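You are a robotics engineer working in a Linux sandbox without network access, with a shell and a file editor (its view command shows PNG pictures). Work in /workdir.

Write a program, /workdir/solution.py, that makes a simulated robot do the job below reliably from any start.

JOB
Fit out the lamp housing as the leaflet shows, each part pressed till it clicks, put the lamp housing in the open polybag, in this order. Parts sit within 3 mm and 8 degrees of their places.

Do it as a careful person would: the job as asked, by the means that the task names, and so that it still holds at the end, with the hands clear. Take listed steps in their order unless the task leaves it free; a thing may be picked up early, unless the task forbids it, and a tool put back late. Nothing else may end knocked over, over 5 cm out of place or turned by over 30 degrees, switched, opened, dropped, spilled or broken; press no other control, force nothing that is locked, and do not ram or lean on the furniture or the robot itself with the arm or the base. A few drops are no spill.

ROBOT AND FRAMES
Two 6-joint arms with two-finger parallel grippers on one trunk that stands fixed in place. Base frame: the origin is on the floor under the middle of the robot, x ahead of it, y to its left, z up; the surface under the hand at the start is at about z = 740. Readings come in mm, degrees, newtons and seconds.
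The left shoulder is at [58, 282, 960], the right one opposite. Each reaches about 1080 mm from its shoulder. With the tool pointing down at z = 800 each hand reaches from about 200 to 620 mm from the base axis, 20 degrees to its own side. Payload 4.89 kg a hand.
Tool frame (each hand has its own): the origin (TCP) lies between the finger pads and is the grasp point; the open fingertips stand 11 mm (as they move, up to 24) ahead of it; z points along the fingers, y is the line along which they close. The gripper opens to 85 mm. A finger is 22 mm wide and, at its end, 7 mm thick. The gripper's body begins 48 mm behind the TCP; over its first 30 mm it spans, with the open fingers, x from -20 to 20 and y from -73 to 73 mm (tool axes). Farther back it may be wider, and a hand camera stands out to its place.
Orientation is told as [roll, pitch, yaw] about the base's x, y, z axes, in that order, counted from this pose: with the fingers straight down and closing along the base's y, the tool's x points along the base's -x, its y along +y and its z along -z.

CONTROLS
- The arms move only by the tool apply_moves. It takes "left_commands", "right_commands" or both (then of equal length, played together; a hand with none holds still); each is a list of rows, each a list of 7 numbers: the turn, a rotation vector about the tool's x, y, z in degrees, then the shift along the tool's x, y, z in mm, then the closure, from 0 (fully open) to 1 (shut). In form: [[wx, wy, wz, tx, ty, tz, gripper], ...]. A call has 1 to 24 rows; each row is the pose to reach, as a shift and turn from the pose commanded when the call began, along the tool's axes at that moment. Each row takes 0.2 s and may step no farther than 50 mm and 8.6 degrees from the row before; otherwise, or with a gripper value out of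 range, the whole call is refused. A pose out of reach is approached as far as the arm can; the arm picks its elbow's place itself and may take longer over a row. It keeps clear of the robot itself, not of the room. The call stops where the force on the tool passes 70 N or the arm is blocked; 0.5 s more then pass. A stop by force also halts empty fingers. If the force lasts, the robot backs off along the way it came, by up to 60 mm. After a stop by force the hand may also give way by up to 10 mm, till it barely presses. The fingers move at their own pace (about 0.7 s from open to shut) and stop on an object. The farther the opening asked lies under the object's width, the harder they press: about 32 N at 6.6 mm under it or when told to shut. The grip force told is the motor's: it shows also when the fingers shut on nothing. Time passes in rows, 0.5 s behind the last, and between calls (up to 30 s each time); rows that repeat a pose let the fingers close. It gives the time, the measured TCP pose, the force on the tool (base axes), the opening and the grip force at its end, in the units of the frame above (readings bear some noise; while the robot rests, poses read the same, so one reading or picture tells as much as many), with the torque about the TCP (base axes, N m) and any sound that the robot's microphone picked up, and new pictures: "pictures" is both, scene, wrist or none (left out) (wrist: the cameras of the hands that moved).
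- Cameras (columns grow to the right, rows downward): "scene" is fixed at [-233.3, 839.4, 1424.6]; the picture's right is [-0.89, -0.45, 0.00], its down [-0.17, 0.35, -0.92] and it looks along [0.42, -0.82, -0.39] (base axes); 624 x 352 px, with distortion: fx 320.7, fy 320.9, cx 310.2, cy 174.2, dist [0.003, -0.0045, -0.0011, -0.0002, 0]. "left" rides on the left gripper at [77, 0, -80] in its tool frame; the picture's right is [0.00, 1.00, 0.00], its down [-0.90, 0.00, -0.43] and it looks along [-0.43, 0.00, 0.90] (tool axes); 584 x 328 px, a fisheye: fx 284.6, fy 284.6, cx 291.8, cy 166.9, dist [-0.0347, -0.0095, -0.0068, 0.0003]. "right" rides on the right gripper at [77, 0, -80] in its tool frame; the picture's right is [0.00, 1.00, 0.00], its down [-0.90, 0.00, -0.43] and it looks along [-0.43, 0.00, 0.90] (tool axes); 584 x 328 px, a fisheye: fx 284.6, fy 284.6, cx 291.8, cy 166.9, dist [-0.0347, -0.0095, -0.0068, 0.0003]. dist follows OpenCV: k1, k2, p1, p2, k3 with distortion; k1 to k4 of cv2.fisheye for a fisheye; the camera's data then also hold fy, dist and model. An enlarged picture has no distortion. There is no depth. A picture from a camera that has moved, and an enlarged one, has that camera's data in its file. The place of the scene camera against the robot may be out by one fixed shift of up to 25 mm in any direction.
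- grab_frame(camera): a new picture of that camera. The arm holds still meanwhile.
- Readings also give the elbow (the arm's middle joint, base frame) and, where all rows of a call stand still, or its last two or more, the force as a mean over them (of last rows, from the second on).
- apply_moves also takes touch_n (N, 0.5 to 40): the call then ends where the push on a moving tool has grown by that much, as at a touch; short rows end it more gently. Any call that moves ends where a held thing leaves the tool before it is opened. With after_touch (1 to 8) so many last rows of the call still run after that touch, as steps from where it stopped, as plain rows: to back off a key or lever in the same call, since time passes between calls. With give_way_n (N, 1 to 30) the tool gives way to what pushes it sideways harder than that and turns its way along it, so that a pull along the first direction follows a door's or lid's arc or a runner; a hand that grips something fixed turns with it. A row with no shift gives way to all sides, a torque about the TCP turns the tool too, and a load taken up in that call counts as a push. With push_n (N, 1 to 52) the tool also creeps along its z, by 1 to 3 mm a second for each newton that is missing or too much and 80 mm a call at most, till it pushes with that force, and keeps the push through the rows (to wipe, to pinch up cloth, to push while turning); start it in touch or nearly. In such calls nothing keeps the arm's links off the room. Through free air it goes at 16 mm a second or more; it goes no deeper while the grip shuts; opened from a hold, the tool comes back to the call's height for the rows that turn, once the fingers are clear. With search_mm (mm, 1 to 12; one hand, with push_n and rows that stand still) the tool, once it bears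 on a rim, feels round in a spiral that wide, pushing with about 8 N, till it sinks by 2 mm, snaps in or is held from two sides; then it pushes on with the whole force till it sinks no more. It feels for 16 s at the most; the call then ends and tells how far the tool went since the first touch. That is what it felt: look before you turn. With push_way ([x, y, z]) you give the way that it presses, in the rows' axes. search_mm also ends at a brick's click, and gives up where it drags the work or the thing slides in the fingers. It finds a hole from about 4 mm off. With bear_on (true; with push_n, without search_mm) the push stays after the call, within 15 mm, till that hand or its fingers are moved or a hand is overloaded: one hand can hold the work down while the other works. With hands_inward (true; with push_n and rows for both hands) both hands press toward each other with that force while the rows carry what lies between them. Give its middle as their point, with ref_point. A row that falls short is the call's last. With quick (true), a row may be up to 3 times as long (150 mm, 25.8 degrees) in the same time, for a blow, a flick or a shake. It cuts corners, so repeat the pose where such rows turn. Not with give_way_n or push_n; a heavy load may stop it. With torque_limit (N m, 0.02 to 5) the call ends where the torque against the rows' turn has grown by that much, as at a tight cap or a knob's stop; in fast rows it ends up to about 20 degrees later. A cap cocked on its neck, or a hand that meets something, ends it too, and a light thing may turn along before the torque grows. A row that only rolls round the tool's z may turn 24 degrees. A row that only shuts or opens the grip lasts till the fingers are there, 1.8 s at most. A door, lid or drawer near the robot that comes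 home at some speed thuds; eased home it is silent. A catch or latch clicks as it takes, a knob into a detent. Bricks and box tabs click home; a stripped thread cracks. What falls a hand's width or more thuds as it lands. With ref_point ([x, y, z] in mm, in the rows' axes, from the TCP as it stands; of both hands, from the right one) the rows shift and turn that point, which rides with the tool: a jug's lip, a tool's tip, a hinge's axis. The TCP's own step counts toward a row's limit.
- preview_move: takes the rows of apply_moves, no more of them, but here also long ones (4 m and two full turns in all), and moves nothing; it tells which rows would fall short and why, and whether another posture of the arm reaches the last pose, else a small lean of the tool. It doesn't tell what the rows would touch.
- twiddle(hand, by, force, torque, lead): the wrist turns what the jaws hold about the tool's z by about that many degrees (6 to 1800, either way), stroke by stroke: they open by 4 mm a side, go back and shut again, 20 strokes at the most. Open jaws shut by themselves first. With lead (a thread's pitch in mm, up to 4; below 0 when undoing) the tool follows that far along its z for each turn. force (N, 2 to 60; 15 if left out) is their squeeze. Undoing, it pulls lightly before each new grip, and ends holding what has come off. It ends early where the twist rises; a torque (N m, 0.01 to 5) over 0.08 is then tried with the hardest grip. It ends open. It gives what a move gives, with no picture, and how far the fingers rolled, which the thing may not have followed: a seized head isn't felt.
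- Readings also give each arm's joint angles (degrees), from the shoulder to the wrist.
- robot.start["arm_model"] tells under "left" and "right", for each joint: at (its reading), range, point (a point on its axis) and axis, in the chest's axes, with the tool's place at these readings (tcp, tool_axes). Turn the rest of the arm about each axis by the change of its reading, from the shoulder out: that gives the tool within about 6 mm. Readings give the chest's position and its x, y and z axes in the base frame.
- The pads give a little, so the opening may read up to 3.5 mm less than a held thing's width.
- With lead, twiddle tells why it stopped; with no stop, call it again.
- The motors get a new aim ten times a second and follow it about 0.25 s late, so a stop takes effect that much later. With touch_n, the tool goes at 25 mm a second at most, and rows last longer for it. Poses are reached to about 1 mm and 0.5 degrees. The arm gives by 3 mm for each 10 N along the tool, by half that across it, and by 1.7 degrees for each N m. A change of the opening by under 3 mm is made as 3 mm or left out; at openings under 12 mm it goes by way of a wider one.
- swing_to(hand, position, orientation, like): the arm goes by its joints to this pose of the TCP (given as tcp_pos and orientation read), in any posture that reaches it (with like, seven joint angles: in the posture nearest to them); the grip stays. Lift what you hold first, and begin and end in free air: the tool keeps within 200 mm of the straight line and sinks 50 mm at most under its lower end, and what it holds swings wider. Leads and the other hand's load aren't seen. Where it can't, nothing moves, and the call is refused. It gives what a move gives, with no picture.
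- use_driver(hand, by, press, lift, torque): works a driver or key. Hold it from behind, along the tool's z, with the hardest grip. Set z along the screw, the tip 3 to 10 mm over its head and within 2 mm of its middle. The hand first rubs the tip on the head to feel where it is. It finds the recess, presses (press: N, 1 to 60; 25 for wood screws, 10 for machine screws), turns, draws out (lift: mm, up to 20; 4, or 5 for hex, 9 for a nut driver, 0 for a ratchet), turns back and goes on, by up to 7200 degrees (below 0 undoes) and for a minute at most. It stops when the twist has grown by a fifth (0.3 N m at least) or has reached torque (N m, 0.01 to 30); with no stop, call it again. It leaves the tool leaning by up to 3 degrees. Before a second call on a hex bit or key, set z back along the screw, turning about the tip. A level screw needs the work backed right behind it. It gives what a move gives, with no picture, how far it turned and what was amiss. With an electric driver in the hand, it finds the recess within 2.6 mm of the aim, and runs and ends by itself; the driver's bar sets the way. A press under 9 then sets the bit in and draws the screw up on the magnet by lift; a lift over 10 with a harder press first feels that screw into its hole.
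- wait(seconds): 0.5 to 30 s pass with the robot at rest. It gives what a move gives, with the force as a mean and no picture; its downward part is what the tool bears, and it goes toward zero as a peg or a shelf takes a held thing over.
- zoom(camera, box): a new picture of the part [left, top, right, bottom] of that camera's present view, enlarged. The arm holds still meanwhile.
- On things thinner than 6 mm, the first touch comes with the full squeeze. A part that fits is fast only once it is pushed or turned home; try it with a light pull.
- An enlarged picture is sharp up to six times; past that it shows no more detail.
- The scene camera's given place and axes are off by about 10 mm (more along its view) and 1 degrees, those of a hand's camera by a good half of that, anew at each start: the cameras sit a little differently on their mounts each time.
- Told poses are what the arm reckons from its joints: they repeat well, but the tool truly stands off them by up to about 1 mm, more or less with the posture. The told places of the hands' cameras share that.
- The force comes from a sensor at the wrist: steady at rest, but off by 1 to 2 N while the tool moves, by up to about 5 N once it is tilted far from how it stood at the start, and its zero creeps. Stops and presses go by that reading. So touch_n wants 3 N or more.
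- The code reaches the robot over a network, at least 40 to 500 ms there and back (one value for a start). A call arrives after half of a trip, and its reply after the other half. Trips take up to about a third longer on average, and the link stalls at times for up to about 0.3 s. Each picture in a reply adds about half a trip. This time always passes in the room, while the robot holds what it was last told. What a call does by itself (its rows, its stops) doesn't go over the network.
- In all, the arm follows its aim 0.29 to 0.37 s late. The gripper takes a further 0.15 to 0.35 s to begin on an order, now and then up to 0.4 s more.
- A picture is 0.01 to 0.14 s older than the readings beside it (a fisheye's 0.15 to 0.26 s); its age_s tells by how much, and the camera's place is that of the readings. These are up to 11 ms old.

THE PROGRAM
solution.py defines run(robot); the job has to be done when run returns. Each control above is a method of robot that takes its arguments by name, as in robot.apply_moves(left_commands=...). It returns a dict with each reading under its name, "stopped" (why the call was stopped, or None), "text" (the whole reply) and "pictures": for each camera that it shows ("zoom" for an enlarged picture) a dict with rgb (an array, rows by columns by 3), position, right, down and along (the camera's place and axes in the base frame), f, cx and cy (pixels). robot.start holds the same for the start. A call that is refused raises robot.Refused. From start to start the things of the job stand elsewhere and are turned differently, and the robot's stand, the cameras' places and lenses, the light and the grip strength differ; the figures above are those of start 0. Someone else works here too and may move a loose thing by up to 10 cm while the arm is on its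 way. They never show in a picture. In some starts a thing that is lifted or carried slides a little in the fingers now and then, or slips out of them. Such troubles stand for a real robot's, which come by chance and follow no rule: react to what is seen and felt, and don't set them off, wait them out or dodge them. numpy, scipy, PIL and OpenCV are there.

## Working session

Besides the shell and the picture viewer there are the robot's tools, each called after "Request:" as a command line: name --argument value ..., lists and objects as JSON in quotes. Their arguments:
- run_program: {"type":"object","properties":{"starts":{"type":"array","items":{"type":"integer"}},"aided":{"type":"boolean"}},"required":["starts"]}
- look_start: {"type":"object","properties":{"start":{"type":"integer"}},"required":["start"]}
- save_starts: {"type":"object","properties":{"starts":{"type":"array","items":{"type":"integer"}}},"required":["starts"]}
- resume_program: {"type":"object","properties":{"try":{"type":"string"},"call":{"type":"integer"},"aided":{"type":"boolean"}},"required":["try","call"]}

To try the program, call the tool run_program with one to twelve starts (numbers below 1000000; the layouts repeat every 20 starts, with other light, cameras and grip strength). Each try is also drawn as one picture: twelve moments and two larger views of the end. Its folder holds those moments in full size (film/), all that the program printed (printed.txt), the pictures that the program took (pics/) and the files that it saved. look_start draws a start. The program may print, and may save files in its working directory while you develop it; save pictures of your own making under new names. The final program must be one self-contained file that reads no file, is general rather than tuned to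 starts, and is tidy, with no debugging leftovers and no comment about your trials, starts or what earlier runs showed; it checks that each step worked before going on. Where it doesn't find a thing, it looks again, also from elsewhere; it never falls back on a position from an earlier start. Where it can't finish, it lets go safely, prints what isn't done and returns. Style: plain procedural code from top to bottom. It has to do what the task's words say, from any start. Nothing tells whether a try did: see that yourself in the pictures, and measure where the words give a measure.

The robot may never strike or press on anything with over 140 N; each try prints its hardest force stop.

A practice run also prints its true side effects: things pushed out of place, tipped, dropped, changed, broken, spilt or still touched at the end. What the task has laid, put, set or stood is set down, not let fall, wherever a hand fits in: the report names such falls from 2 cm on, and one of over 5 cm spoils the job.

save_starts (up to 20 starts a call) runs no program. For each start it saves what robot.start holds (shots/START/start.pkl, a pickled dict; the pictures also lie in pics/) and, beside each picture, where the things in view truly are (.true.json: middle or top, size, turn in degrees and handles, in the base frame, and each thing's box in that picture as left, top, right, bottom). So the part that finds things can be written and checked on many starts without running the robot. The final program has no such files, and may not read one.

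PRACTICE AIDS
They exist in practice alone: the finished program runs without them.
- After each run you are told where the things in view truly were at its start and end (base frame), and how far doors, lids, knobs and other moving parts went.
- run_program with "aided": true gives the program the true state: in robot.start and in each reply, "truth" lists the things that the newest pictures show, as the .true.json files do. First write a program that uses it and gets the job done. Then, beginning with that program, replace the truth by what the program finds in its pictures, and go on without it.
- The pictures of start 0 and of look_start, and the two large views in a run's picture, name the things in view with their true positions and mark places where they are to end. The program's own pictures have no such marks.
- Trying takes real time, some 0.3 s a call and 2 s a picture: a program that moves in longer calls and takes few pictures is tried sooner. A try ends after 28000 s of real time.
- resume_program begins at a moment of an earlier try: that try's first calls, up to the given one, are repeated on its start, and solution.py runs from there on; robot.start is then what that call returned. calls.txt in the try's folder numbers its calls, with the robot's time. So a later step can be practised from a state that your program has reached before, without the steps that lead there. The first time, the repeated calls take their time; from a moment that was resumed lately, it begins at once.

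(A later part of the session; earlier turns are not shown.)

View /workdir/v/m.png

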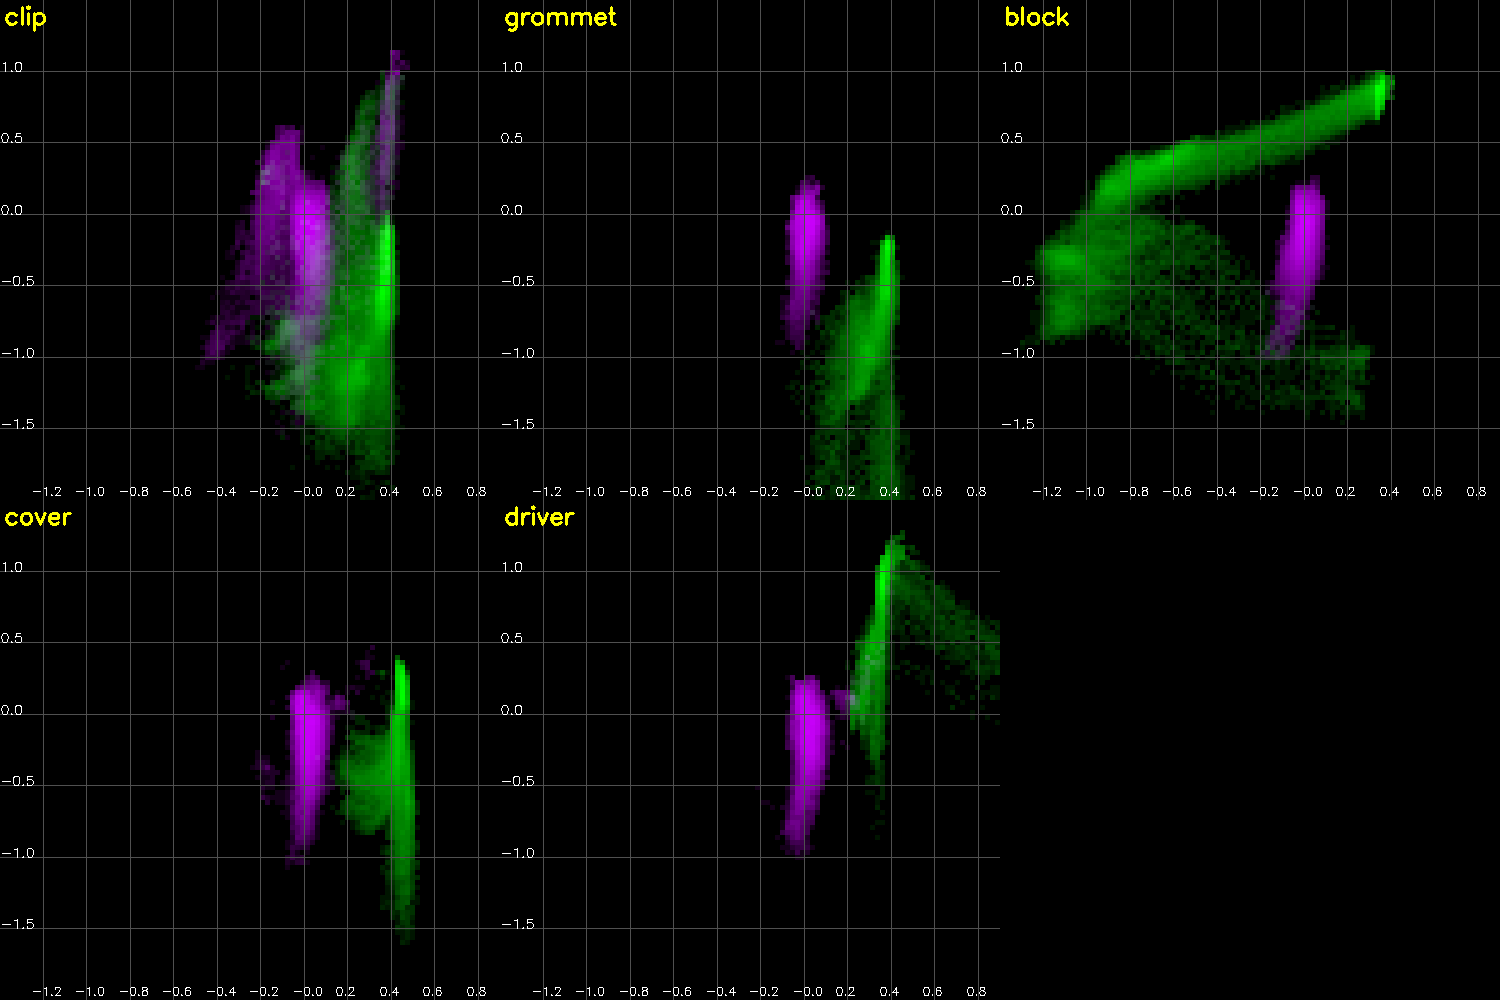

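```bash
cd /workdir && cat build.sh && wc -l src/*.py && cat src/a_head.py src/b_shapes.py src/c_arm.py
```

```text
#!/bin/sh
# sh build.sh -> traced dev build; sh build.sh final -> clean
cd /workdir
if [ "$1" = final ]; then cat src/[a-z]_*.py > solution.py; else cat src/[a-z]_*.py dev/trace.py > solution.py; fi
python3 -m py_compile solution.py && wc -l solution.py
   92 src/a_head.py
   46 src/b_shapes.py
  195 src/c_arm.py
   83 src/d_see.py
  116 src/e_housing.py
  100 src/f_fit.py
  126 src/g_bench.py
   74 src/h_parts.py
  158 src/i_plan.py
  133 src/j_search.py
   84 src/k_hands.py
   71 src/l_job.py
 1278 total
"""Fits out the lamp housing as the leaflet shows, then sets it down in the open polybag.

Lengths are in mm and angles in degrees. A pose is a 4 x 4 matrix, in the base frame unless said otherwise.
"""
from functools import lru_cache
from itertools import product

import cv2
import numpy as np
from numpy.linalg import inv, norm
from scipy.optimize import least_squares
from scipy.spatial import ConvexHull
from scipy.spatial.transform import Rotation

X, Y, UP = np.eye(3)
TABLE = 740.0
HANDS = ("left", "right")

readings = {}   # the newest readings of the robot
jaws = {}       # hand: the opening last asked for
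loads = {}      # hand: the corners of the part that it holds, in the tool's frame
cameras = {}    # hand: the data of its camera
things = {}     # name: pose of what has been found
bench = {}      # the map of the bench top
obstacles = {}  # name: the planes of a convex body to keep clear of


# ---------------------------------------------------------------- geometry

def unit(vector):
    return np.asarray(vector, float) / norm(vector)


def shift(*offset):
    pose = np.eye(4)
    pose[:3, 3] = np.hstack(offset)
    return pose


def turn(axis, degrees):
    pose = np.eye(4)
    pose[:3, :3] = Rotation.from_rotvec(unit(axis) * degrees, degrees=True).as_matrix()
    return pose


def frame(origin, y, z):
    pose = shift(origin)
    pose[:3, :3] = np.c_[np.cross(y, z), y, z]
    return pose


def apply(pose, points):
    return np.asarray(points, float) @ pose[:3, :3].T + pose[:3, 3]


def rotation_vector(pose):
    return Rotation.from_matrix(pose[:3, :3]).as_rotvec(degrees=True)


def heading(vector):
    return np.degrees(np.arctan2(vector[1], vector[0]))


def angle_between(a, b):
    return np.degrees(np.arccos(np.clip(unit(a) @ unit(b), -1, 1)))


def box(xs, ys, zs):
    return np.array(list(product(xs, ys, zs)), float)


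def prism(profile, *ys):
    return np.array([(x, y, z) for x, z in profile for y in ys], float)


def circle(radius, corners=24):
    angles = np.arange(corners) * 2 * np.pi / corners
    return radius * np.c_[np.cos(angles), np.sin(angles)]


def lathe(*rings):
    """A round body from (radius, height) pairs."""
    return np.array([(x, y, z) for radius, z in rings for x, y in circle(radius)])


def rounded_box(length, width, height, radius):
    """A box about its middle, with rounded edges."""
    bulge = [radius * unit(way) for way in product((0, 1), repeat=3) if any(way)]
    corner = np.array([length, width, height]) / 2 - radius + bulge
    return np.vstack([corner * signs for signs in product((-1, 1), repeat=3)])


# ---------------------------------------------------------------- shapes of the things, as lists of convex pieces

# The clip is drawn as fitted: origin between its lugs, x outward. FLAT lays it lugs down about its middle.
FLAT = shift(-16.1, 0, -0.4) @ turn(Y, -48.5)
CLIP_SIDES = [(circle(3.35, 10), 5.1), ([(1, 3), (2.9, 3), (14.5, -11.3), (10.7, -14), (3.05, -1.6)], 5.6),
              ([(14.5, -11.3), (19.15, -22.8), (16.75, -24.2), (10.7, -14)], 5.6)]
CLIP_BLADE = [[(3.05, -1.6), (4.4, -0.7), (12, -13.2), (10.7, -14)],
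              [(10.7, -14), (12, -13.2), (18.55, -23.15), (19.85, -25.5), (19.55, -27.7), (16.75, -24.2)],
              [(19.85, -25.5), (23.05, -27.1), (21.55, -28.25), (19.55, -27.7)]]
CLIP = ([prism(profile, side * inner, side * 6.9) for side in (-1, 1) for profile, inner in CLIP_SIDES]
        + [prism(profile, -6.9, 6.9) for profile in CLIP_BLADE])

# Each part has its origin in its middle and z up as it stands ready to be taken.
SHAPES = {
    "clip": [apply(FLAT, piece) for piece in CLIP],
    "grommet": [lathe((4.8, -9.25), (4.8, -4)), lathe((9, -4.25), (9, 7.2), (7, 9.25))],
    "block": [rounded_box(30, 20, 16, 1.2)],
    "cover": [rounded_box(42, 32, 22, 2.5)],
    "driver": [rounded_box(66, 32, 22, 2)],
}
SIZES = {kind: np.ptp(np.vstack(pieces), axis=0) for kind, pieces in SHAPES.items()}

# The housing's frame has its origin on the axis, level with the screw heads, and the lifting tab toward -y.
HOUSING_HEIGHT = 69.8
SCREWS = box((-13.5, 13.5), (-66.8, 66.8), (0,))
BOSSES = box((-33,), (-34, 34), (0,))
HOUSING = [lathe((86, -40), (86, -35)), lathe((76, -35), (73, 0.5)), box((-50, 50), (-42, 34), (0, 24.5))]
SEATS = {
    "clip": [turn(UP, side) @ shift(66.8, 0, -3.8) @ inv(FLAT) for side in (90, -90)],
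    "grommet": [shift(0, 0, 3) @ turn(UP, 90)],
    "block": [shift(-34, 0, 8.2) @ turn(UP, 90)],
    "cover": [shift(-34, 0, 11.2) @ turn(UP, 90)],
    "driver": [shift(33, 0, 11.2) @ turn(UP, -90)],
}
NEST = [box((-53, 53), (-92, 92), (-70, -40)), box((-12, 12), (-114, 114), (-70, -65))]

# The leaflet's frame has its origin in the middle of its front edge, with x toward the back.
LEAFLET = [np.vstack([box((0, 193), (-210, 210), (0,)), box((96,), (-210, 210), (265,))])]
BAG = [box((-115, 115), (-115, 115), (0, 110))]
BOARD = [box((-32, 32), (-75, 75), (0, 7.8))]
STEEL_TABS = [box((-9, 14), (side * 75, side * 97), (0, 2)) for side in (-1, 1)]
RACK = (BOARD + STEEL_TABS + [lathe((5, 0), (5, 5)) + (2.5, y, 0) for y in (-87, 87)]
        + [box(xs, (y - 5, y + 5), (0, top)) for xs, top in (((7, 22), 34), ((-20, -15.5), 10)) for y in (-50, 0)]
        + [lathe((8, 0), (8, 17)) + (3, 50, 0)])


# ---------------------------------------------------------------- the arms: reach and room

def tool_pose(hand):
    pose = shift(readings[hand + "_tcp_pos"])
    pose[:3, :3] = Rotation.from_euler("xyz", readings[hand + "_orientation"], degrees=True).as_matrix()
    return pose @ turn(Y, 180)


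def arm_base(hand):
    return np.array([60, 420 if hand == "left" else -420, 960])


def wrist_of(hand, position, z):
    """The wrist's middle, the level direction in which the arm points and the axis of the wrist's middle joint."""
    wrist = position - 242 * z
    span = wrist - arm_base(hand)
    aim = np.radians(heading(span)) + np.sign(arm_base(hand)[1]) * np.arcsin(min(1, 134 / norm(span[:2])))
    ahead = np.array([np.cos(aim), np.sin(aim), 0])
    return wrist, ahead, unit(np.cross(z, np.cross(UP, ahead)))


def spin_of(hand, pose):
    """The last joint's angle; at 0 the camera is on the robot's side of the tool."""
    link = wrist_of(hand, pose[:3, 3], pose[:3, 2])[2]
    return np.degrees(np.arctan2(link @ pose[:3, 1], -link @ pose[:3, 0]))


def spare_reach(hand, pose):
    """How far the arm is from being stretched out at this pose; below 0 if it cannot take the pose."""
    wrist, ahead, link = wrist_of(hand, pose[:3, 3], pose[:3, 2])
    span = wrist - 100 * link - arm_base(hand)
    if abs(spin_of(hand, pose)) > 163 or span @ ahead < 200 or pose[2, 2] > -0.25:
        return -1
    return 808 - np.hypot(span @ ahead, span[2])


def tip_depth(opening):
    """How far the fingertips stand ahead of the TCP."""
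    return np.interp(opening, [16, 28.5, 40.6, 55.4, 70.6, 85], [24.2, 23.6, 22.3, 20, 16.2, 10.8])


def finger_shape(opening):
    tip, half = tip_depth(opening), opening / 2
    blocks = [(11, 0, 7, 0, 37.5), (7.5, 7, 13.5, 6, 40), (15, 0, 30, 38, 56)]
    return [box((-x, x), (side * (half + y0), side * (half + y1)), (tip - z0, tip - z1))
            for side in (-1, 1) for x, y0, y1, z0, z1 in blocks]


def palm_shape(opening):
    half = max(62, opening / 2 + 32)
    return [box((-20, 20), (-half, half), (-32, -80)), box((-38, 38), (-42, 42), (-80, -190)),
            box((38, 99), (-22, 22), (-76, -115)), box((-51, -28), (-22, 22), (-80, -120))]


def skin(corners, spacing):
    """Points on the surface of a box."""
    low, high = corners.min(0), corners.max(0)
    points = box(*[np.linspace(a, b, int((b - a) / spacing) + 2) for a, b in zip(low, high)])
    return points[((points == low) | (points == high)).any(1)]


@lru_cache(None)
def gripper_points(opening):
    return np.vstack([skin(piece, 8) for piece in finger_shape(opening)]
                     + [skin(piece, 15) for piece in palm_shape(opening)])


def add_obstacle(name, pieces, pose):
    obstacles[name] = [ConvexHull(apply(pose, piece)) for piece in pieces]


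def gap_to_obstacles(points, ignore=()):
    """For each point its distance from the nearest obstacle, at most 60."""
    gap = np.full(len(points), 60.0)
    for name, hulls in obstacles.items():
        for hull in hulls if name not in ignore else ():
            near = np.maximum(hull.min_bound - points, points - hull.max_bound).max(1) < 60
            if near.any():
                planes = (points[near] @ hull.equations[:, :3].T + hull.equations[:, 3]).max(1)
                gap[near] = np.minimum(gap[near], planes)
    return gap


def room(hand, pose, opening, ignore=()):
    """The least gap between the obstacles and the hand with its wrist and load; 4 mm less behind the fingers."""
    wrist, ahead, link = wrist_of(hand, pose[:3, 3], pose[:3, 2])
    joint = wrist - 100 * link
    balls = np.array([wrist, joint, joint + np.sign(arm_base(hand)[1]) * 127 * np.cross(UP, ahead)])
    shells = (balls[:, None] + 62 * np.vstack([np.eye(3), -np.eye(3)])).reshape(-1, 3)
    points = np.vstack([gripper_points(round(opening)), loads.get(hand, np.zeros(3)), apply(inv(pose), shells)])
    return (gap_to_obstacles(apply(pose, points), ignore) - 4 * (points[:, 2] < -14)).min()


# ---------------------------------------------------------------- the arms: moves

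def play(robot, hand, steps, **options):
    """One call of apply_moves; the steps are poses in the frame of the tool."""
    closure = float(np.clip(1 - jaws[hand] / 85, 0, 1))
    rows = [[*map(float, rotation_vector(step)), *map(float, step[:3, 3]), closure] for step in steps]
    reply = robot.apply_moves(**{hand + "_commands": rows}, **options)
    readings.update(reply)
    return reply


def way_between(hand, start, goal, stride):
    """Poses along the straight line, with the wrist turning the way that its joint allows."""
    spins = spin_of(hand, start), spin_of(hand, goal)
    count = int(max(norm(goal[:3, 3] - start[:3, 3]) / stride, norm(rotation_vector(inv(start) @ goal)) / 7)) + 1
    while True:
        way = [start]
        for share in np.arange(1, count + 1) / count:
            blend = (1 - share) * start + share * goal
            position, z = blend[:3, 3], unit(blend[:3, 2])
            x = -apply(turn(z, spins[0] + share * (spins[1] - spins[0])), wrist_of(hand, position, z)[2])
            way.append(frame(position, np.cross(z, x), z))
        if max(norm(rotation_vector(inv(a) @ b)) for a, b in zip(way, way[1:])) < 8:
            return way
        count += 1 + count // 6


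def move(robot, hand, *goals, stride=45, rest=1, **options):
    """Goes through the goals in straight lines. Returns why the robot stopped short, or None."""
    way = [tool_pose(hand)]
    for goal in goals:
        if len(way) == 1 or not np.allclose(goal, way[-1]):
            way += way_between(hand, way[-1], goal, stride)[1:]
    way += [way[-1]] * rest
    for first in range(0, len(way) - 1, 24):
        reply = play(robot, hand, [inv(way[first]) @ pose for pose in way[first + 1:first + 25]], **options)
        if reply["stopped"]:
            return reply["stopped"]
    return None


def set_jaws(robot, hand, opening):
    jaws[hand] = opening
    play(robot, hand, [np.eye(4)] * 2)


def raised(pose, height):
    """The pose, lifted so that the TCP is at least this high over the table."""
    return shift(0, 0, max(0, TABLE + height - pose[2, 3])) @ pose


def travel(robot, hand, goal, rest=1):
    """Goes to the goal by the lowest route that has room; with a load, slowly and only over the bench."""
    start, opening = tool_pose(hand), readings[hand + "_opening"]
    best = (-np.inf, None)
    for height, back in product((0, 80, 115, 150, 200, 270), (0, 60, 150)):
        route = [shift(-back, 0, 0) @ raised(pose, height) for pose in (start, goal)] + [goal]
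        way = [pose for a, b in zip([start] + route, route) for pose in way_between(hand, a, b, 25)[1:]]
        slack = np.inf
        for pose in way:
            away = min(norm(pose[:3, 3] - end[:3, 3]) for end in (start, goal))
            slack = min(slack, room(hand, pose, opening) - min(20, away / 3))
            if spare_reach(hand, pose) < -5:
                slack = min(slack, -50)
            if hand in loads and inland(pose[:3, 3]) < min(100, away):
                slack = min(slack, -5)
            if slack <= best[0]:
                break
        if slack > best[0]:
            best = (slack, route)
        if slack > 0:
            break
    return move(robot, hand, *best[1], stride=25 if hand in loads else 45, rest=rest)


def park(robot, hand):
    place = shift(400, 1.1 * arm_base(hand)[1], TABLE + 400) @ turn(Y, 180)
    if norm(tool_pose(hand)[:3, 3] - place[:3, 3]) > 10:
        travel(robot, hand, place, rest=0)


def go_to(robot, hand, goal):
    """Travels to the goal with the other arm out of the way."""
    park(robot, "right" if hand == "left" else "left")
    return travel(robot, hand, goal, rest=2)


def lower(robot, hand, goal, *heights):
    """Sinks to these heights over the goal, correcting the aim at each, until something is touched."""
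    for height in heights:
        stopped = move(robot, hand, shift(0, 0, height) @ goal, stride=2.5, touch_n=3.5)
        if stopped:
            return stopped
    return None


def rise(robot, hand, height):
    return move(robot, hand, shift(0, 0, height) @ tool_pose(hand), stride=12)


def height_over(hand, goal):
    return tool_pose(hand)[2, 3] - goal[2, 3]
```

```bash
cd /workdir && cat src/d_see.py src/e_housing.py src/f_fit.py src/g_bench.py
```

```text
# ---------------------------------------------------------------- pictures

def picture_pose(picture):
    left, _, right = np.linalg.svd(np.c_[picture["right"], picture["down"], picture["along"]])
    pose = shift(picture["position"])
    pose[:3, :3] = left @ right
    return pose


def small_pose(numbers):
    pose = shift(numbers[:3])
    pose[:3, :3] = Rotation.from_rotvec(numbers[3:], degrees=True).as_matrix()
    return pose


def eye_of(view):
    """The camera's pose, corrected for how it really sits on its mount."""
    return view["told"] @ cameras[view["hand"]]["correction"] if view["hand"] else view["told"]


def project(view, points, eye=None):
    seen = apply(inv(eye_of(view) if eye is None else eye), points)
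    return seen[..., :2] / np.maximum(seen[..., 2:], 1) * view["f"] + view["centre"]


def sample(image, pixels, outside=0):
    return cv2.remap(image, np.float32(pixels), None, cv2.INTER_LINEAR, borderValue=(outside,) * 3)


def silhouette(view, pieces, pose):
    mask = np.zeros(view["rgb"].shape[:2], np.uint8)
    for piece in pieces:
        pixels = np.clip(project(view, apply(pose, piece)), -4000, 4000)
        cv2.fillConvexPoly(mask, cv2.convexHull(np.int32(pixels * 8)), 1, shift=3)
    return mask


def photograph(robot, hand, target, radius):
    """An enlarged picture of what lies within the radius of the target."""
    camera = cameras[hand]
    ray = apply(inv(tool_pose(hand) @ camera["mount"] @ camera["correction"]), target)
    middle = camera["centre"] + camera["f"] * np.radians(angle_between(ray, UP)) * ray[:2] / (norm(ray[:2]) + 1e-9)
    half = np.clip(camera["f"] * np.arctan(radius / norm(ray)), 45, min(camera["size"]) / 2)
    middle = np.clip(middle, half, camera["size"] - half)
    picture = robot.zoom(camera=hand, box=[*map(float, middle - half), *map(float, middle + half)])["pictures"]["zoom"]
    return {"hand": hand, "rgb": picture["rgb"], "f": picture["f"], "centre": np.array([picture["cx"], picture["cy"]]),
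            "told": picture_pose(picture), "tool": tool_pose(hand), "opening": readings[hand + "_opening"]}


def viewpoint(hand, target, distance, azimuth, elevation):
    """The free tool pose from which the camera sees the target most nearly as wished, or None."""
    others = product(range(-160, 161, 20), (88, 80, 72, 64, 56, 48, 40), (1, 1.25, 1.5))
    wishes = [(azimuth, elevation, 1), *others]
    wishes.sort(key=lambda w: abs(w[0] - azimuth) + 2.5 * abs(w[1] - elevation) + 100 * w[2])
    facing = heading(wrist_of(hand, target, -UP)[1])
    for swing, slope, farther in wishes:
        stand = shift(target) @ turn(UP, facing + swing)
        eye = apply(stand @ turn(Y, slope), [-distance * farther, 0, 0])
        pose = stand @ turn(Y, 180 + slope - 64.5 - np.clip(slope - 64.5, 0, 12))
        pose[:3, 3] += eye - (pose @ cameras[hand]["mount"])[:3, 3]
        if spare_reach(hand, pose) > 3 and room(hand, pose, readings[hand + "_opening"]) > 22:
            return pose
    return None


def look(robot, hand, target, radius, distance, azimuth, elevation):
    pose = viewpoint(hand, target, distance, azimuth, elevation)
    if pose is not None:
        go_to(robot, hand, pose)
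    return photograph(robot, hand, target, radius)


def begin(robot):
    readings.update(robot.start)
    add_obstacle("table", [box((200, 1600), (-1000, 1000), (-50, 0))], shift(0, 0, TABLE))
    for hand in HANDS:
        picture = robot.start["pictures"][hand]
        jaws[hand] = 85
        cameras[hand] = {"mount": inv(tool_pose(hand)) @ picture_pose(picture), "correction": np.eye(4),
                         "f": picture["f"], "centre": np.array([picture["cx"], picture["cy"]]),
                         "size": np.array(picture["rgb"].shape[1::-1])}


# ---------------------------------------------------------------- finding flat patterns

def plane_points(half_x, half_y, step):
    return np.meshgrid(np.arange(-half_x, half_x + step / 2, step), np.arange(-half_y, half_y + step / 2, step),
                       indexing="ij")


def flatten(view, image, pose, half_x, half_y, step):
    """The image as it would look painted on the xy plane of the pose."""
    x, y = plane_points(half_x, half_y, step)
    return sample(image, project(view, apply(pose, np.dstack([x, y, 0 * x]))))


def match(view, image, pattern, pose, reach, angles=(0,)):
    """Slides and turns a pattern on the xy plane of the pose. Returns the best likeness and its pose."""
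    half_x, half_y, step, paint = pattern
    template = cv2.GaussianBlur(np.float32(paint(*plane_points(half_x, half_y, step))), (0, 0), 2)
    best = (-1, pose)
    for angle in angles:
        turned = pose @ turn(UP, angle)
        flat = flatten(view, image, turned, half_x + reach, half_y + reach, step)
        flat[::2] += 0.04  # a faint hatching, so that blank areas match nothing
        _, likeness, _, (column, row) = cv2.minMaxLoc(cv2.matchTemplate(flat, template, cv2.TM_CCOEFF_NORMED))
        if likeness > best[0]:
            best = (likeness, turned @ shift(row * step - reach, column * step - reach, 0))
    return best


def brightness(view):
    return np.log(np.float32(view["rgb"]).mean(2) + 20)


def fingers_in(view):
    mask = silhouette(view, finger_shape(view["opening"]), view["tool"])
    return cv2.dilate(mask, np.ones((15, 15), np.uint8)) > 0


# ---------------------------------------------------------------- the housing, and the cameras' true mounts

def paint_cross(x, y):
    return 1.0 - ((np.maximum(abs(x), abs(y)) < 1.7) & (np.minimum(abs(x), abs(y)) < 0.4))


def paint_deck(x, y):
    seats = (abs(x) < 18) & (abs(abs(y) - 66.8) < 4.5)
    return 1.0 - (seats | (np.hypot(x, y) < 5) | (np.hypot(x + 33, abs(y) - 34) < 1.5))


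DISC = (116, 116, 2, lambda x, y: np.hypot(x, y) < 82)
DECK = (38, 74, 0.5, paint_deck)
SCREW = (4, 4, 0.1, lambda x, y: (np.hypot(x, y) < 2.7) * (0.4 + 0.6 * paint_cross(x, y)))
CROSS = (1.4, 1.4, 0.1, paint_cross)
BOSS = (2.8, 2.8, 0.1, lambda x, y: np.hypot(x, y) > 1.4)


def landmarks(view, housing, reach):
    """The screws and boss holes that the view shows, as (place on the housing, pixel)."""
    image, hidden, found = brightness(view), np.float32(fingers_in(view)), []
    for point in np.vstack([SCREWS, BOSSES]):
        is_screw = abs(point[1]) > 50
        likeness, pose = match(view, image, SCREW if is_screw else BOSS, housing @ shift(point), reach)
        if is_screw:
            likeness, pose = match(view, image, CROSS, pose, 0.8)
        pixel = project(view, pose[:3, 3])
        if likeness > 0.55 and sample(hidden, [[pixel]], 1)[0, 0] == 0:
            found.append((point, pixel))
    return found


def on_level(numbers, near):
    return near @ shift(numbers[0], numbers[1], 0) @ turn(UP, numbers[2])


def misses(view, marks, housing, eye=None):
    """How far the landmarks lie from where the housing's pose puts them, in mm."""
    points, pixels = (np.array(column) for column in zip(*marks))
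    scale = norm(view["told"][:3, 3] - housing[:3, 3]) / view["f"]
    return (project(view, apply(housing, points), eye) - pixels) * scale


def landmarks_met(errors):
    return np.sum(norm(errors.reshape(-1, 2), axis=1) < 0.7)


def solve_mount(views):
    """Fits the camera's mount and the housing's pose to the landmarks of all views. Returns whether they agree."""
    def errors(numbers):
        pose, correction = on_level(numbers, housing), small_pose(numbers[3:])
        return np.concatenate([misses(view, marks, pose, view["told"] @ correction).ravel() for view, marks in seen]
                              + [numbers[3:] / [50, 50, 50, 8, 8, 8]])

    numbers, housing, camera = np.zeros(9), things["housing"], cameras[views[0]["hand"]]
    poses = [match(view, brightness(view), DECK, housing, 14)[1] for view in views]
    for reach in (6, 3, 1.2, 1):
        seen = [(view, landmarks(view, pose, reach)) for view, pose in zip(views, poses)]
        seen = [(view, marks) for view, marks in seen if marks]
        fit = least_squares(errors, numbers, loss="cauchy", f_scale=reach / 4)
        numbers = fit.x
        camera["correction"], poses = small_pose(numbers[3:]), [on_level(numbers, housing)] * len(views)
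    if landmarks_met(fit.fun[:-6]) < 15:
        camera["correction"] = np.eye(4)
        return False
    things["housing"] = poses[0]
    return True


def measure_housing(view, housing):
    """The housing's exact pose, near the one given, or None if the view shows too few landmarks there."""
    for reach in (6, 1.5):
        marks = landmarks(view, housing, reach)
        if len(marks) < 3:
            return None
        fit = least_squares(lambda numbers: misses(view, marks, on_level(numbers, housing)).ravel(), np.zeros(3),
                            loss="cauchy", f_scale=0.4)
        housing = on_level(fit.x, housing)
    return housing if landmarks_met(fit.fun) >= 3 else None
# ---------------------------------------------------------------- colours and outlines

def log_colours(view):
    colours = np.log(cv2.GaussianBlur(np.float32(view["rgb"]), (0, 0), 1) + 8)
    red, green, blue = colours.transpose(2, 0, 1)
    return np.dstack([blue - red, green - (red + blue) / 2, colours.mean(2)])


def tones(view):
    """How much cooler, greener and lighter than the bench top each pixel is."""
    if "tones" not in view:
        colours, hue = log_colours(view), cameras[view["hand"]]["bench hue"]
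        wood = abs(colours[..., 0] - hue[0]) < 0.08
        view["tones"] = colours - np.float32([*hue, np.median(colours[wood if wood.mean() > 0.02 else ..., 2])])
    return view["tones"]


def ramp(values, low, high):
    return np.clip((values - low) / (high - low), 0, 1)


def looks_like(kind, colours):
    """From 0 to 1 for each pixel: whether it has a colour of this kind of thing."""
    cool, _, light = colours.transpose(2, 0, 1)
    if kind == "bag":
        return ramp(cool, 0.02, 0.14)
    if kind == "rack":
        return ramp(cool, -0.02, -0.18) * ramp(cool, -0.6, -0.45)
    if kind == "block":
        return np.maximum(ramp(cool, -0.25, -0.5), ramp(cool, 0.08, 0.26))
    if kind in ("driver", "leaflet"):
        return ramp(cool, 0.06, 0.26)
    darkest = np.maximum(ramp(cool, 0.06, 0.24), ramp(light, -0.9, -1.2) * ramp(cool, -0.05, 0.05))
    return darkest * (ramp(light, 0.6, 0.4) if kind == "cover" else ramp(light, 0.3, 0.1))


def marked(view, kind):
    """The view with its likeness to a kind of thing; what the fingers hide is unknown."""
    return dict(view, like=np.where(fingers_in(view), np.float32(np.nan), np.float32(looks_like(kind, tones(view)))))


def outline(view, pieces, pose, count=130):
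    """Points of the thing that lie on its outline in the view, with the outward normals in the picture."""
    starts, ends = [], []
    for piece in pieces:
        points = apply(pose, piece)
        hull = cv2.convexHull(np.float32(project(view, points)), returnPoints=False).ravel()
        starts.append(points[hull])
        ends.append(points[np.roll(hull, -1)])
    starts, ends = np.vstack(starts), np.vstack(ends)
    edges = project(view, ends) - project(view, starts)
    lengths = norm(edges, axis=1) + 1e-9
    steps = np.linspace(0, lengths.sum(), int(count * len(pieces) ** 0.5), endpoint=False)
    edge = np.searchsorted(np.cumsum(lengths), steps)
    points = ends[edge] + (starts - ends)[edge] * ((np.cumsum(lengths)[edge] - steps) / lengths[edge])[:, None]
    normals = edges[edge, ::-1] * [1, -1] / lengths[edge, None]
    outer = sample(silhouette(view, pieces, pose), [project(view, points) + 2 * normals])[0] == 0
    return points[outer], normals[outer]


def fit_outline(views, pieces, pose, reaches, free=np.eye(6)):
    """Moves the pose till the outline lies on the edges seen; each row of free is a shift and turn it may make."""
    size = norm(np.ptp(np.vstack(pieces), axis=0)) / 3
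    for reach in reaches:
        slopes, gaps, weights = [], [], []
        offsets, middle = np.linspace(-1.5, 1.5, 31) * reach, pose[:3, 3]
        for view in views:
            points, normals = outline(view, pieces, pose)
            pixels, scale = project(view, points), view["f"] / norm(middle - view["told"][:3, 3])
            lines = sample(view["like"], pixels[:, None] + normals[:, None] * offsets[:, None] * scale, np.nan)
            drop = np.nan_to_num(sum(lines[:, 5 - k:26 - k] - lines[:, 5 + k:26 + k] for k in range(1, 6))) / 5
            drop = np.maximum(drop, 0) * np.exp(-0.7 * (offsets[5:26] / reach) ** 2)
            peak = np.where(drop > 0.7 * drop.max(1, keepdims=True), drop, 0)
            nudges = [*np.eye(3), *(np.cross(axis, points - middle) / size for axis in np.eye(3))]
            slopes.append(np.stack([((project(view, points + nudge / 10) - pixels) * normals).sum(1) * 10 / scale
                                    for nudge in nudges], 1))
            gaps.append(peak @ offsets[5:26] / (peak.sum(1) + 1e-9))
            weights.append(drop.max(1))
        slopes, gaps, weights = np.vstack(slopes) @ free.T, np.concatenate(gaps), np.concatenate(weights)
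        step = np.zeros(len(free))
        for _ in range(3):
            weighted = slopes.T * weights / (1 + ((gaps - slopes @ step) / (0.4 * reach)) ** 2)
            step = np.linalg.solve(weighted @ slopes + 0.5 * np.eye(len(free)), weighted @ gaps)
        step = step @ free
        pose = shift(middle) @ small_pose(np.r_[step[:3], np.degrees(step[3:] / size)]) @ shift(-middle) @ pose
    return pose


def agreement(views, pieces, pose):
    """The overlap of the thing's silhouette with what is seen in and just around it, from 0 to 1."""
    both = either = 0
    for view in views:
        mask = silhouette(view, pieces, pose)
        rim = int(8 * view["f"] / norm(pose[:3, 3] - view["told"][:3, 3]))
        seen = (view["like"] > 0.5) & (cv2.dilate(mask, np.ones((rim, rim), np.uint8)) > 0)
        both += (seen & (mask > 0)).sum()
        either += ((seen | (mask > 0)) & ~np.isnan(view["like"])).sum()
    return both / max(either, 1)


# ---------------------------------------------------------------- the map of the bench

MAP_HALF = np.array([400, 620])
SLIDING = np.eye(6)[[0, 1, 5]]
RACK_TOP = (46, 108, 1, lambda x, y: ((abs(x) < 32) & (abs(y) < 75)) - 1.5 * ((abs(x - 2.5) < 11) & (abs(abs(y) - 86) < 11)))
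BAG_RIM = (140, 140, 2, lambda x, y: np.maximum(abs(x), abs(y)) < 115)
LEAFLET_EDGE = (36, 250, 2, lambda x, y: (x > 0) & (abs(y) < 210))


def map_view(image):
    """An image of the map's size as a view from far above, one pixel to the millimetre."""
    eye = frame(bench["middle"][:3, 3] + 1e6 * UP, X, -UP)
    return {"hand": None, "rgb": image, "told": eye, "f": 1e6, "centre": MAP_HALF[::-1]}


def map_points():
    x, y = plane_points(*MAP_HALF, 1)
    return apply(bench["middle"], np.dstack([x, y, 0 * x]))


def inland(point):
    """How far a point lies inside the edges of the bench."""
    row, column = np.clip(np.int32(point[:2] - bench["middle"][:2, 3] + MAP_HALF), 0, 2 * MAP_HALF)
    return bench["inland"][row, column]


def draw_map(views):
    """Paints the views into the map: each place from its steepest view, and newer views over older ones."""
    points = map_points()
    bench["quality"] *= 0.5
    for view in views:
        hidden = np.uint8(fingers_in(view))
        for name, pieces in (("housing", HOUSING + NEST), ("leaflet", LEAFLET), ("bag", [1.1 * BAG[0]])):
            if name in things:
                hidden |= cv2.dilate(silhouette(view, pieces, things[name]), np.ones((7, 7), np.uint8))
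        pixels, rays = project(view, points), view["told"][:3, 3] - points
        quality = (sample(np.float32(hidden), pixels, 1) == 0) * (rays[..., 2] / norm(rays, axis=2)) ** 3
        better = quality > bench["quality"]
        bench["tones"][better], bench["quality"][better] = sample(tones(view), pixels)[better], quality[better]


def new_map(views):
    shape = tuple(2 * MAP_HALF + 1)
    bench.update(middle=shift(things["housing"][:2, 3] + (60, 100), TABLE + 7),
                 tones=np.zeros((*shape, 3), np.float32), quality=np.zeros(shape, np.float32))
    draw_map(views)


def find_leaflet(views):
    cool, _, light = bench["tones"].transpose(2, 0, 1)
    paper = np.float32(ramp(cool, 0.1, 0.25) * ramp(light, 0.1, 0.4))
    guess = shift(things["housing"][:2, 3] + (200, 60), TABLE)
    likeness, pose = match(map_view(paper), paper, LEAFLET_EDGE, guess, 160, range(-30, 31, 3))
    return likeness, fit_outline([marked(view, "leaflet") for view in views], LEAFLET, pose, (12, 8, 5, 3), SLIDING)


def find_bag(views):
    view = marked(views[0], "bag")
    guess = shift(view["told"][:2, 3], TABLE + 110)
    likeness, pose = match(view, np.nan_to_num(view["like"]), BAG_RIM, guess, 130, range(-45, 45, 5))
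    return likeness, fit_outline([view], BAG, shift(0, 0, -110) @ pose, (10, 6, 4), SLIDING)


def find_rack(views):
    warm = np.clip(-bench["tones"][..., 0], -0.3, 0.25)
    likeness, pose = match(map_view(warm), warm, RACK_TOP, shift(things["housing"][:2, 3] + (0, 200), TABLE), 260,
                           range(-90, 90, 6))
    return likeness, fit_outline([marked(view, "rack") for view in views], BOARD, pose, (5, 3, 2, 2), SLIDING)


def grown(mask, size):
    return cv2.dilate(np.uint8(mask), np.ones((size, size), np.uint8)) > 0


def shrunk(mask, size):
    return ~grown(~mask, size)


def misfits(sides, colours):
    """For each kind of part, how much a patch with these sides and colours differs from it."""
    orange, light = np.mean(colours[:, 0] < -0.33), np.median(colours[:, 2])
    result = {}
    for kind, usual_light in (("clip", -0.4), ("grommet", -0.6), ("block", 0.4), ("cover", 0), ("driver", 0.8)):
        faces = [np.sort(np.delete(SIZES[kind], axis)) for axis in range(3)]
        shape = min(norm(np.log(np.sort(sides) + 4) - np.log(face + 7)) for face in faces if face[1] > 15)
        result[kind] = shape + 0.5 * abs(light - usual_light) + ((orange > 0.1) != (kind == "block"))
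    return result


def read_map():
    """Lists the loose parts that the map shows, takes them as obstacles, and notes where the bench is bare."""
    colours, known = bench["tones"], bench["quality"] > 0
    cool, green, light = colours.transpose(2, 0, 1)
    wood = shrunk(known & (abs(cool) < 0.12) & (cv2.blur(green, (5, 5)) < 0.035), 7)
    _, labels, stats, _ = cv2.connectedComponentsWithStats(np.uint8(wood))
    bare = np.uint8(np.isin(labels, 1 + np.flatnonzero(stats[1:, cv2.CC_STAT_AREA] > 20000)))
    bench["space"] = cv2.distanceTransform(bare, cv2.DIST_L2, 3)
    top = cv2.fillConvexPoly(0 * bare, cv2.convexHull(cv2.findNonZero(bare)), 1) > 0
    bench["inland"] = cv2.distanceTransform(np.uint8(top), cv2.DIST_L2, 3)
    tabs = grown(silhouette(map_view(bare), STEEL_TABS, things["rack"]), 11)
    loose = np.where(tabs, grown(shrunk(light < -0.15, 3), 3), True) & ((cool > 0.14) | (cool < -0.45)) & top & known
    outlines = cv2.findContours(np.uint8(shrunk(grown(loose, 4), 4)), cv2.RETR_EXTERNAL, cv2.CHAIN_APPROX_SIMPLE)[0]
    for name in [name for name in obstacles if name.startswith("part")]:
        del obstacles[name]
    bench["parts"] = []
    for line in outlines:
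        ground = np.float32(line[:, 0, ::-1] - MAP_HALF + bench["middle"][:2, 3])
        middle, sides, _ = cv2.minAreaRect(ground)
        if cv2.contourArea(line) > 45 and min(sides) > 3 and max(sides) < 130:
            inside = cv2.drawContours(0 * bare, [line], 0, 1, -1) > 0
            on_rack = (abs(apply(inv(things["rack"]), [*middle, TABLE])[:2]) < (34, 77)).all()
            floor = TABLE + 8 * on_rack
            part = {"name": f"part {len(bench['parts'])}", "middle": np.array([*middle, floor + 7]), "floor": floor,
                    "line": line, "misfits": misfits(sides, colours[inside]),
                    "crowded": max(sides) > 75 or gap_to_obstacles(np.c_[ground, np.full(len(ground), TABLE + 4)], ["table"]).min() < 6}
            height = 23 if cv2.contourArea(line) > 900 else 18
            add_obstacle(part["name"], [np.array([(x, y, z) for x, y in ground for z in (TABLE, floor + height)])], np.eye(4))
            bench["parts"].append(part)


def wipe_from_map(part):
    patch = grown(cv2.drawContours(np.zeros_like(bench["quality"], np.uint8), [part["line"]], 0, 1, -1), 9)
    bench["tones"][patch] = 0
    read_map()
```

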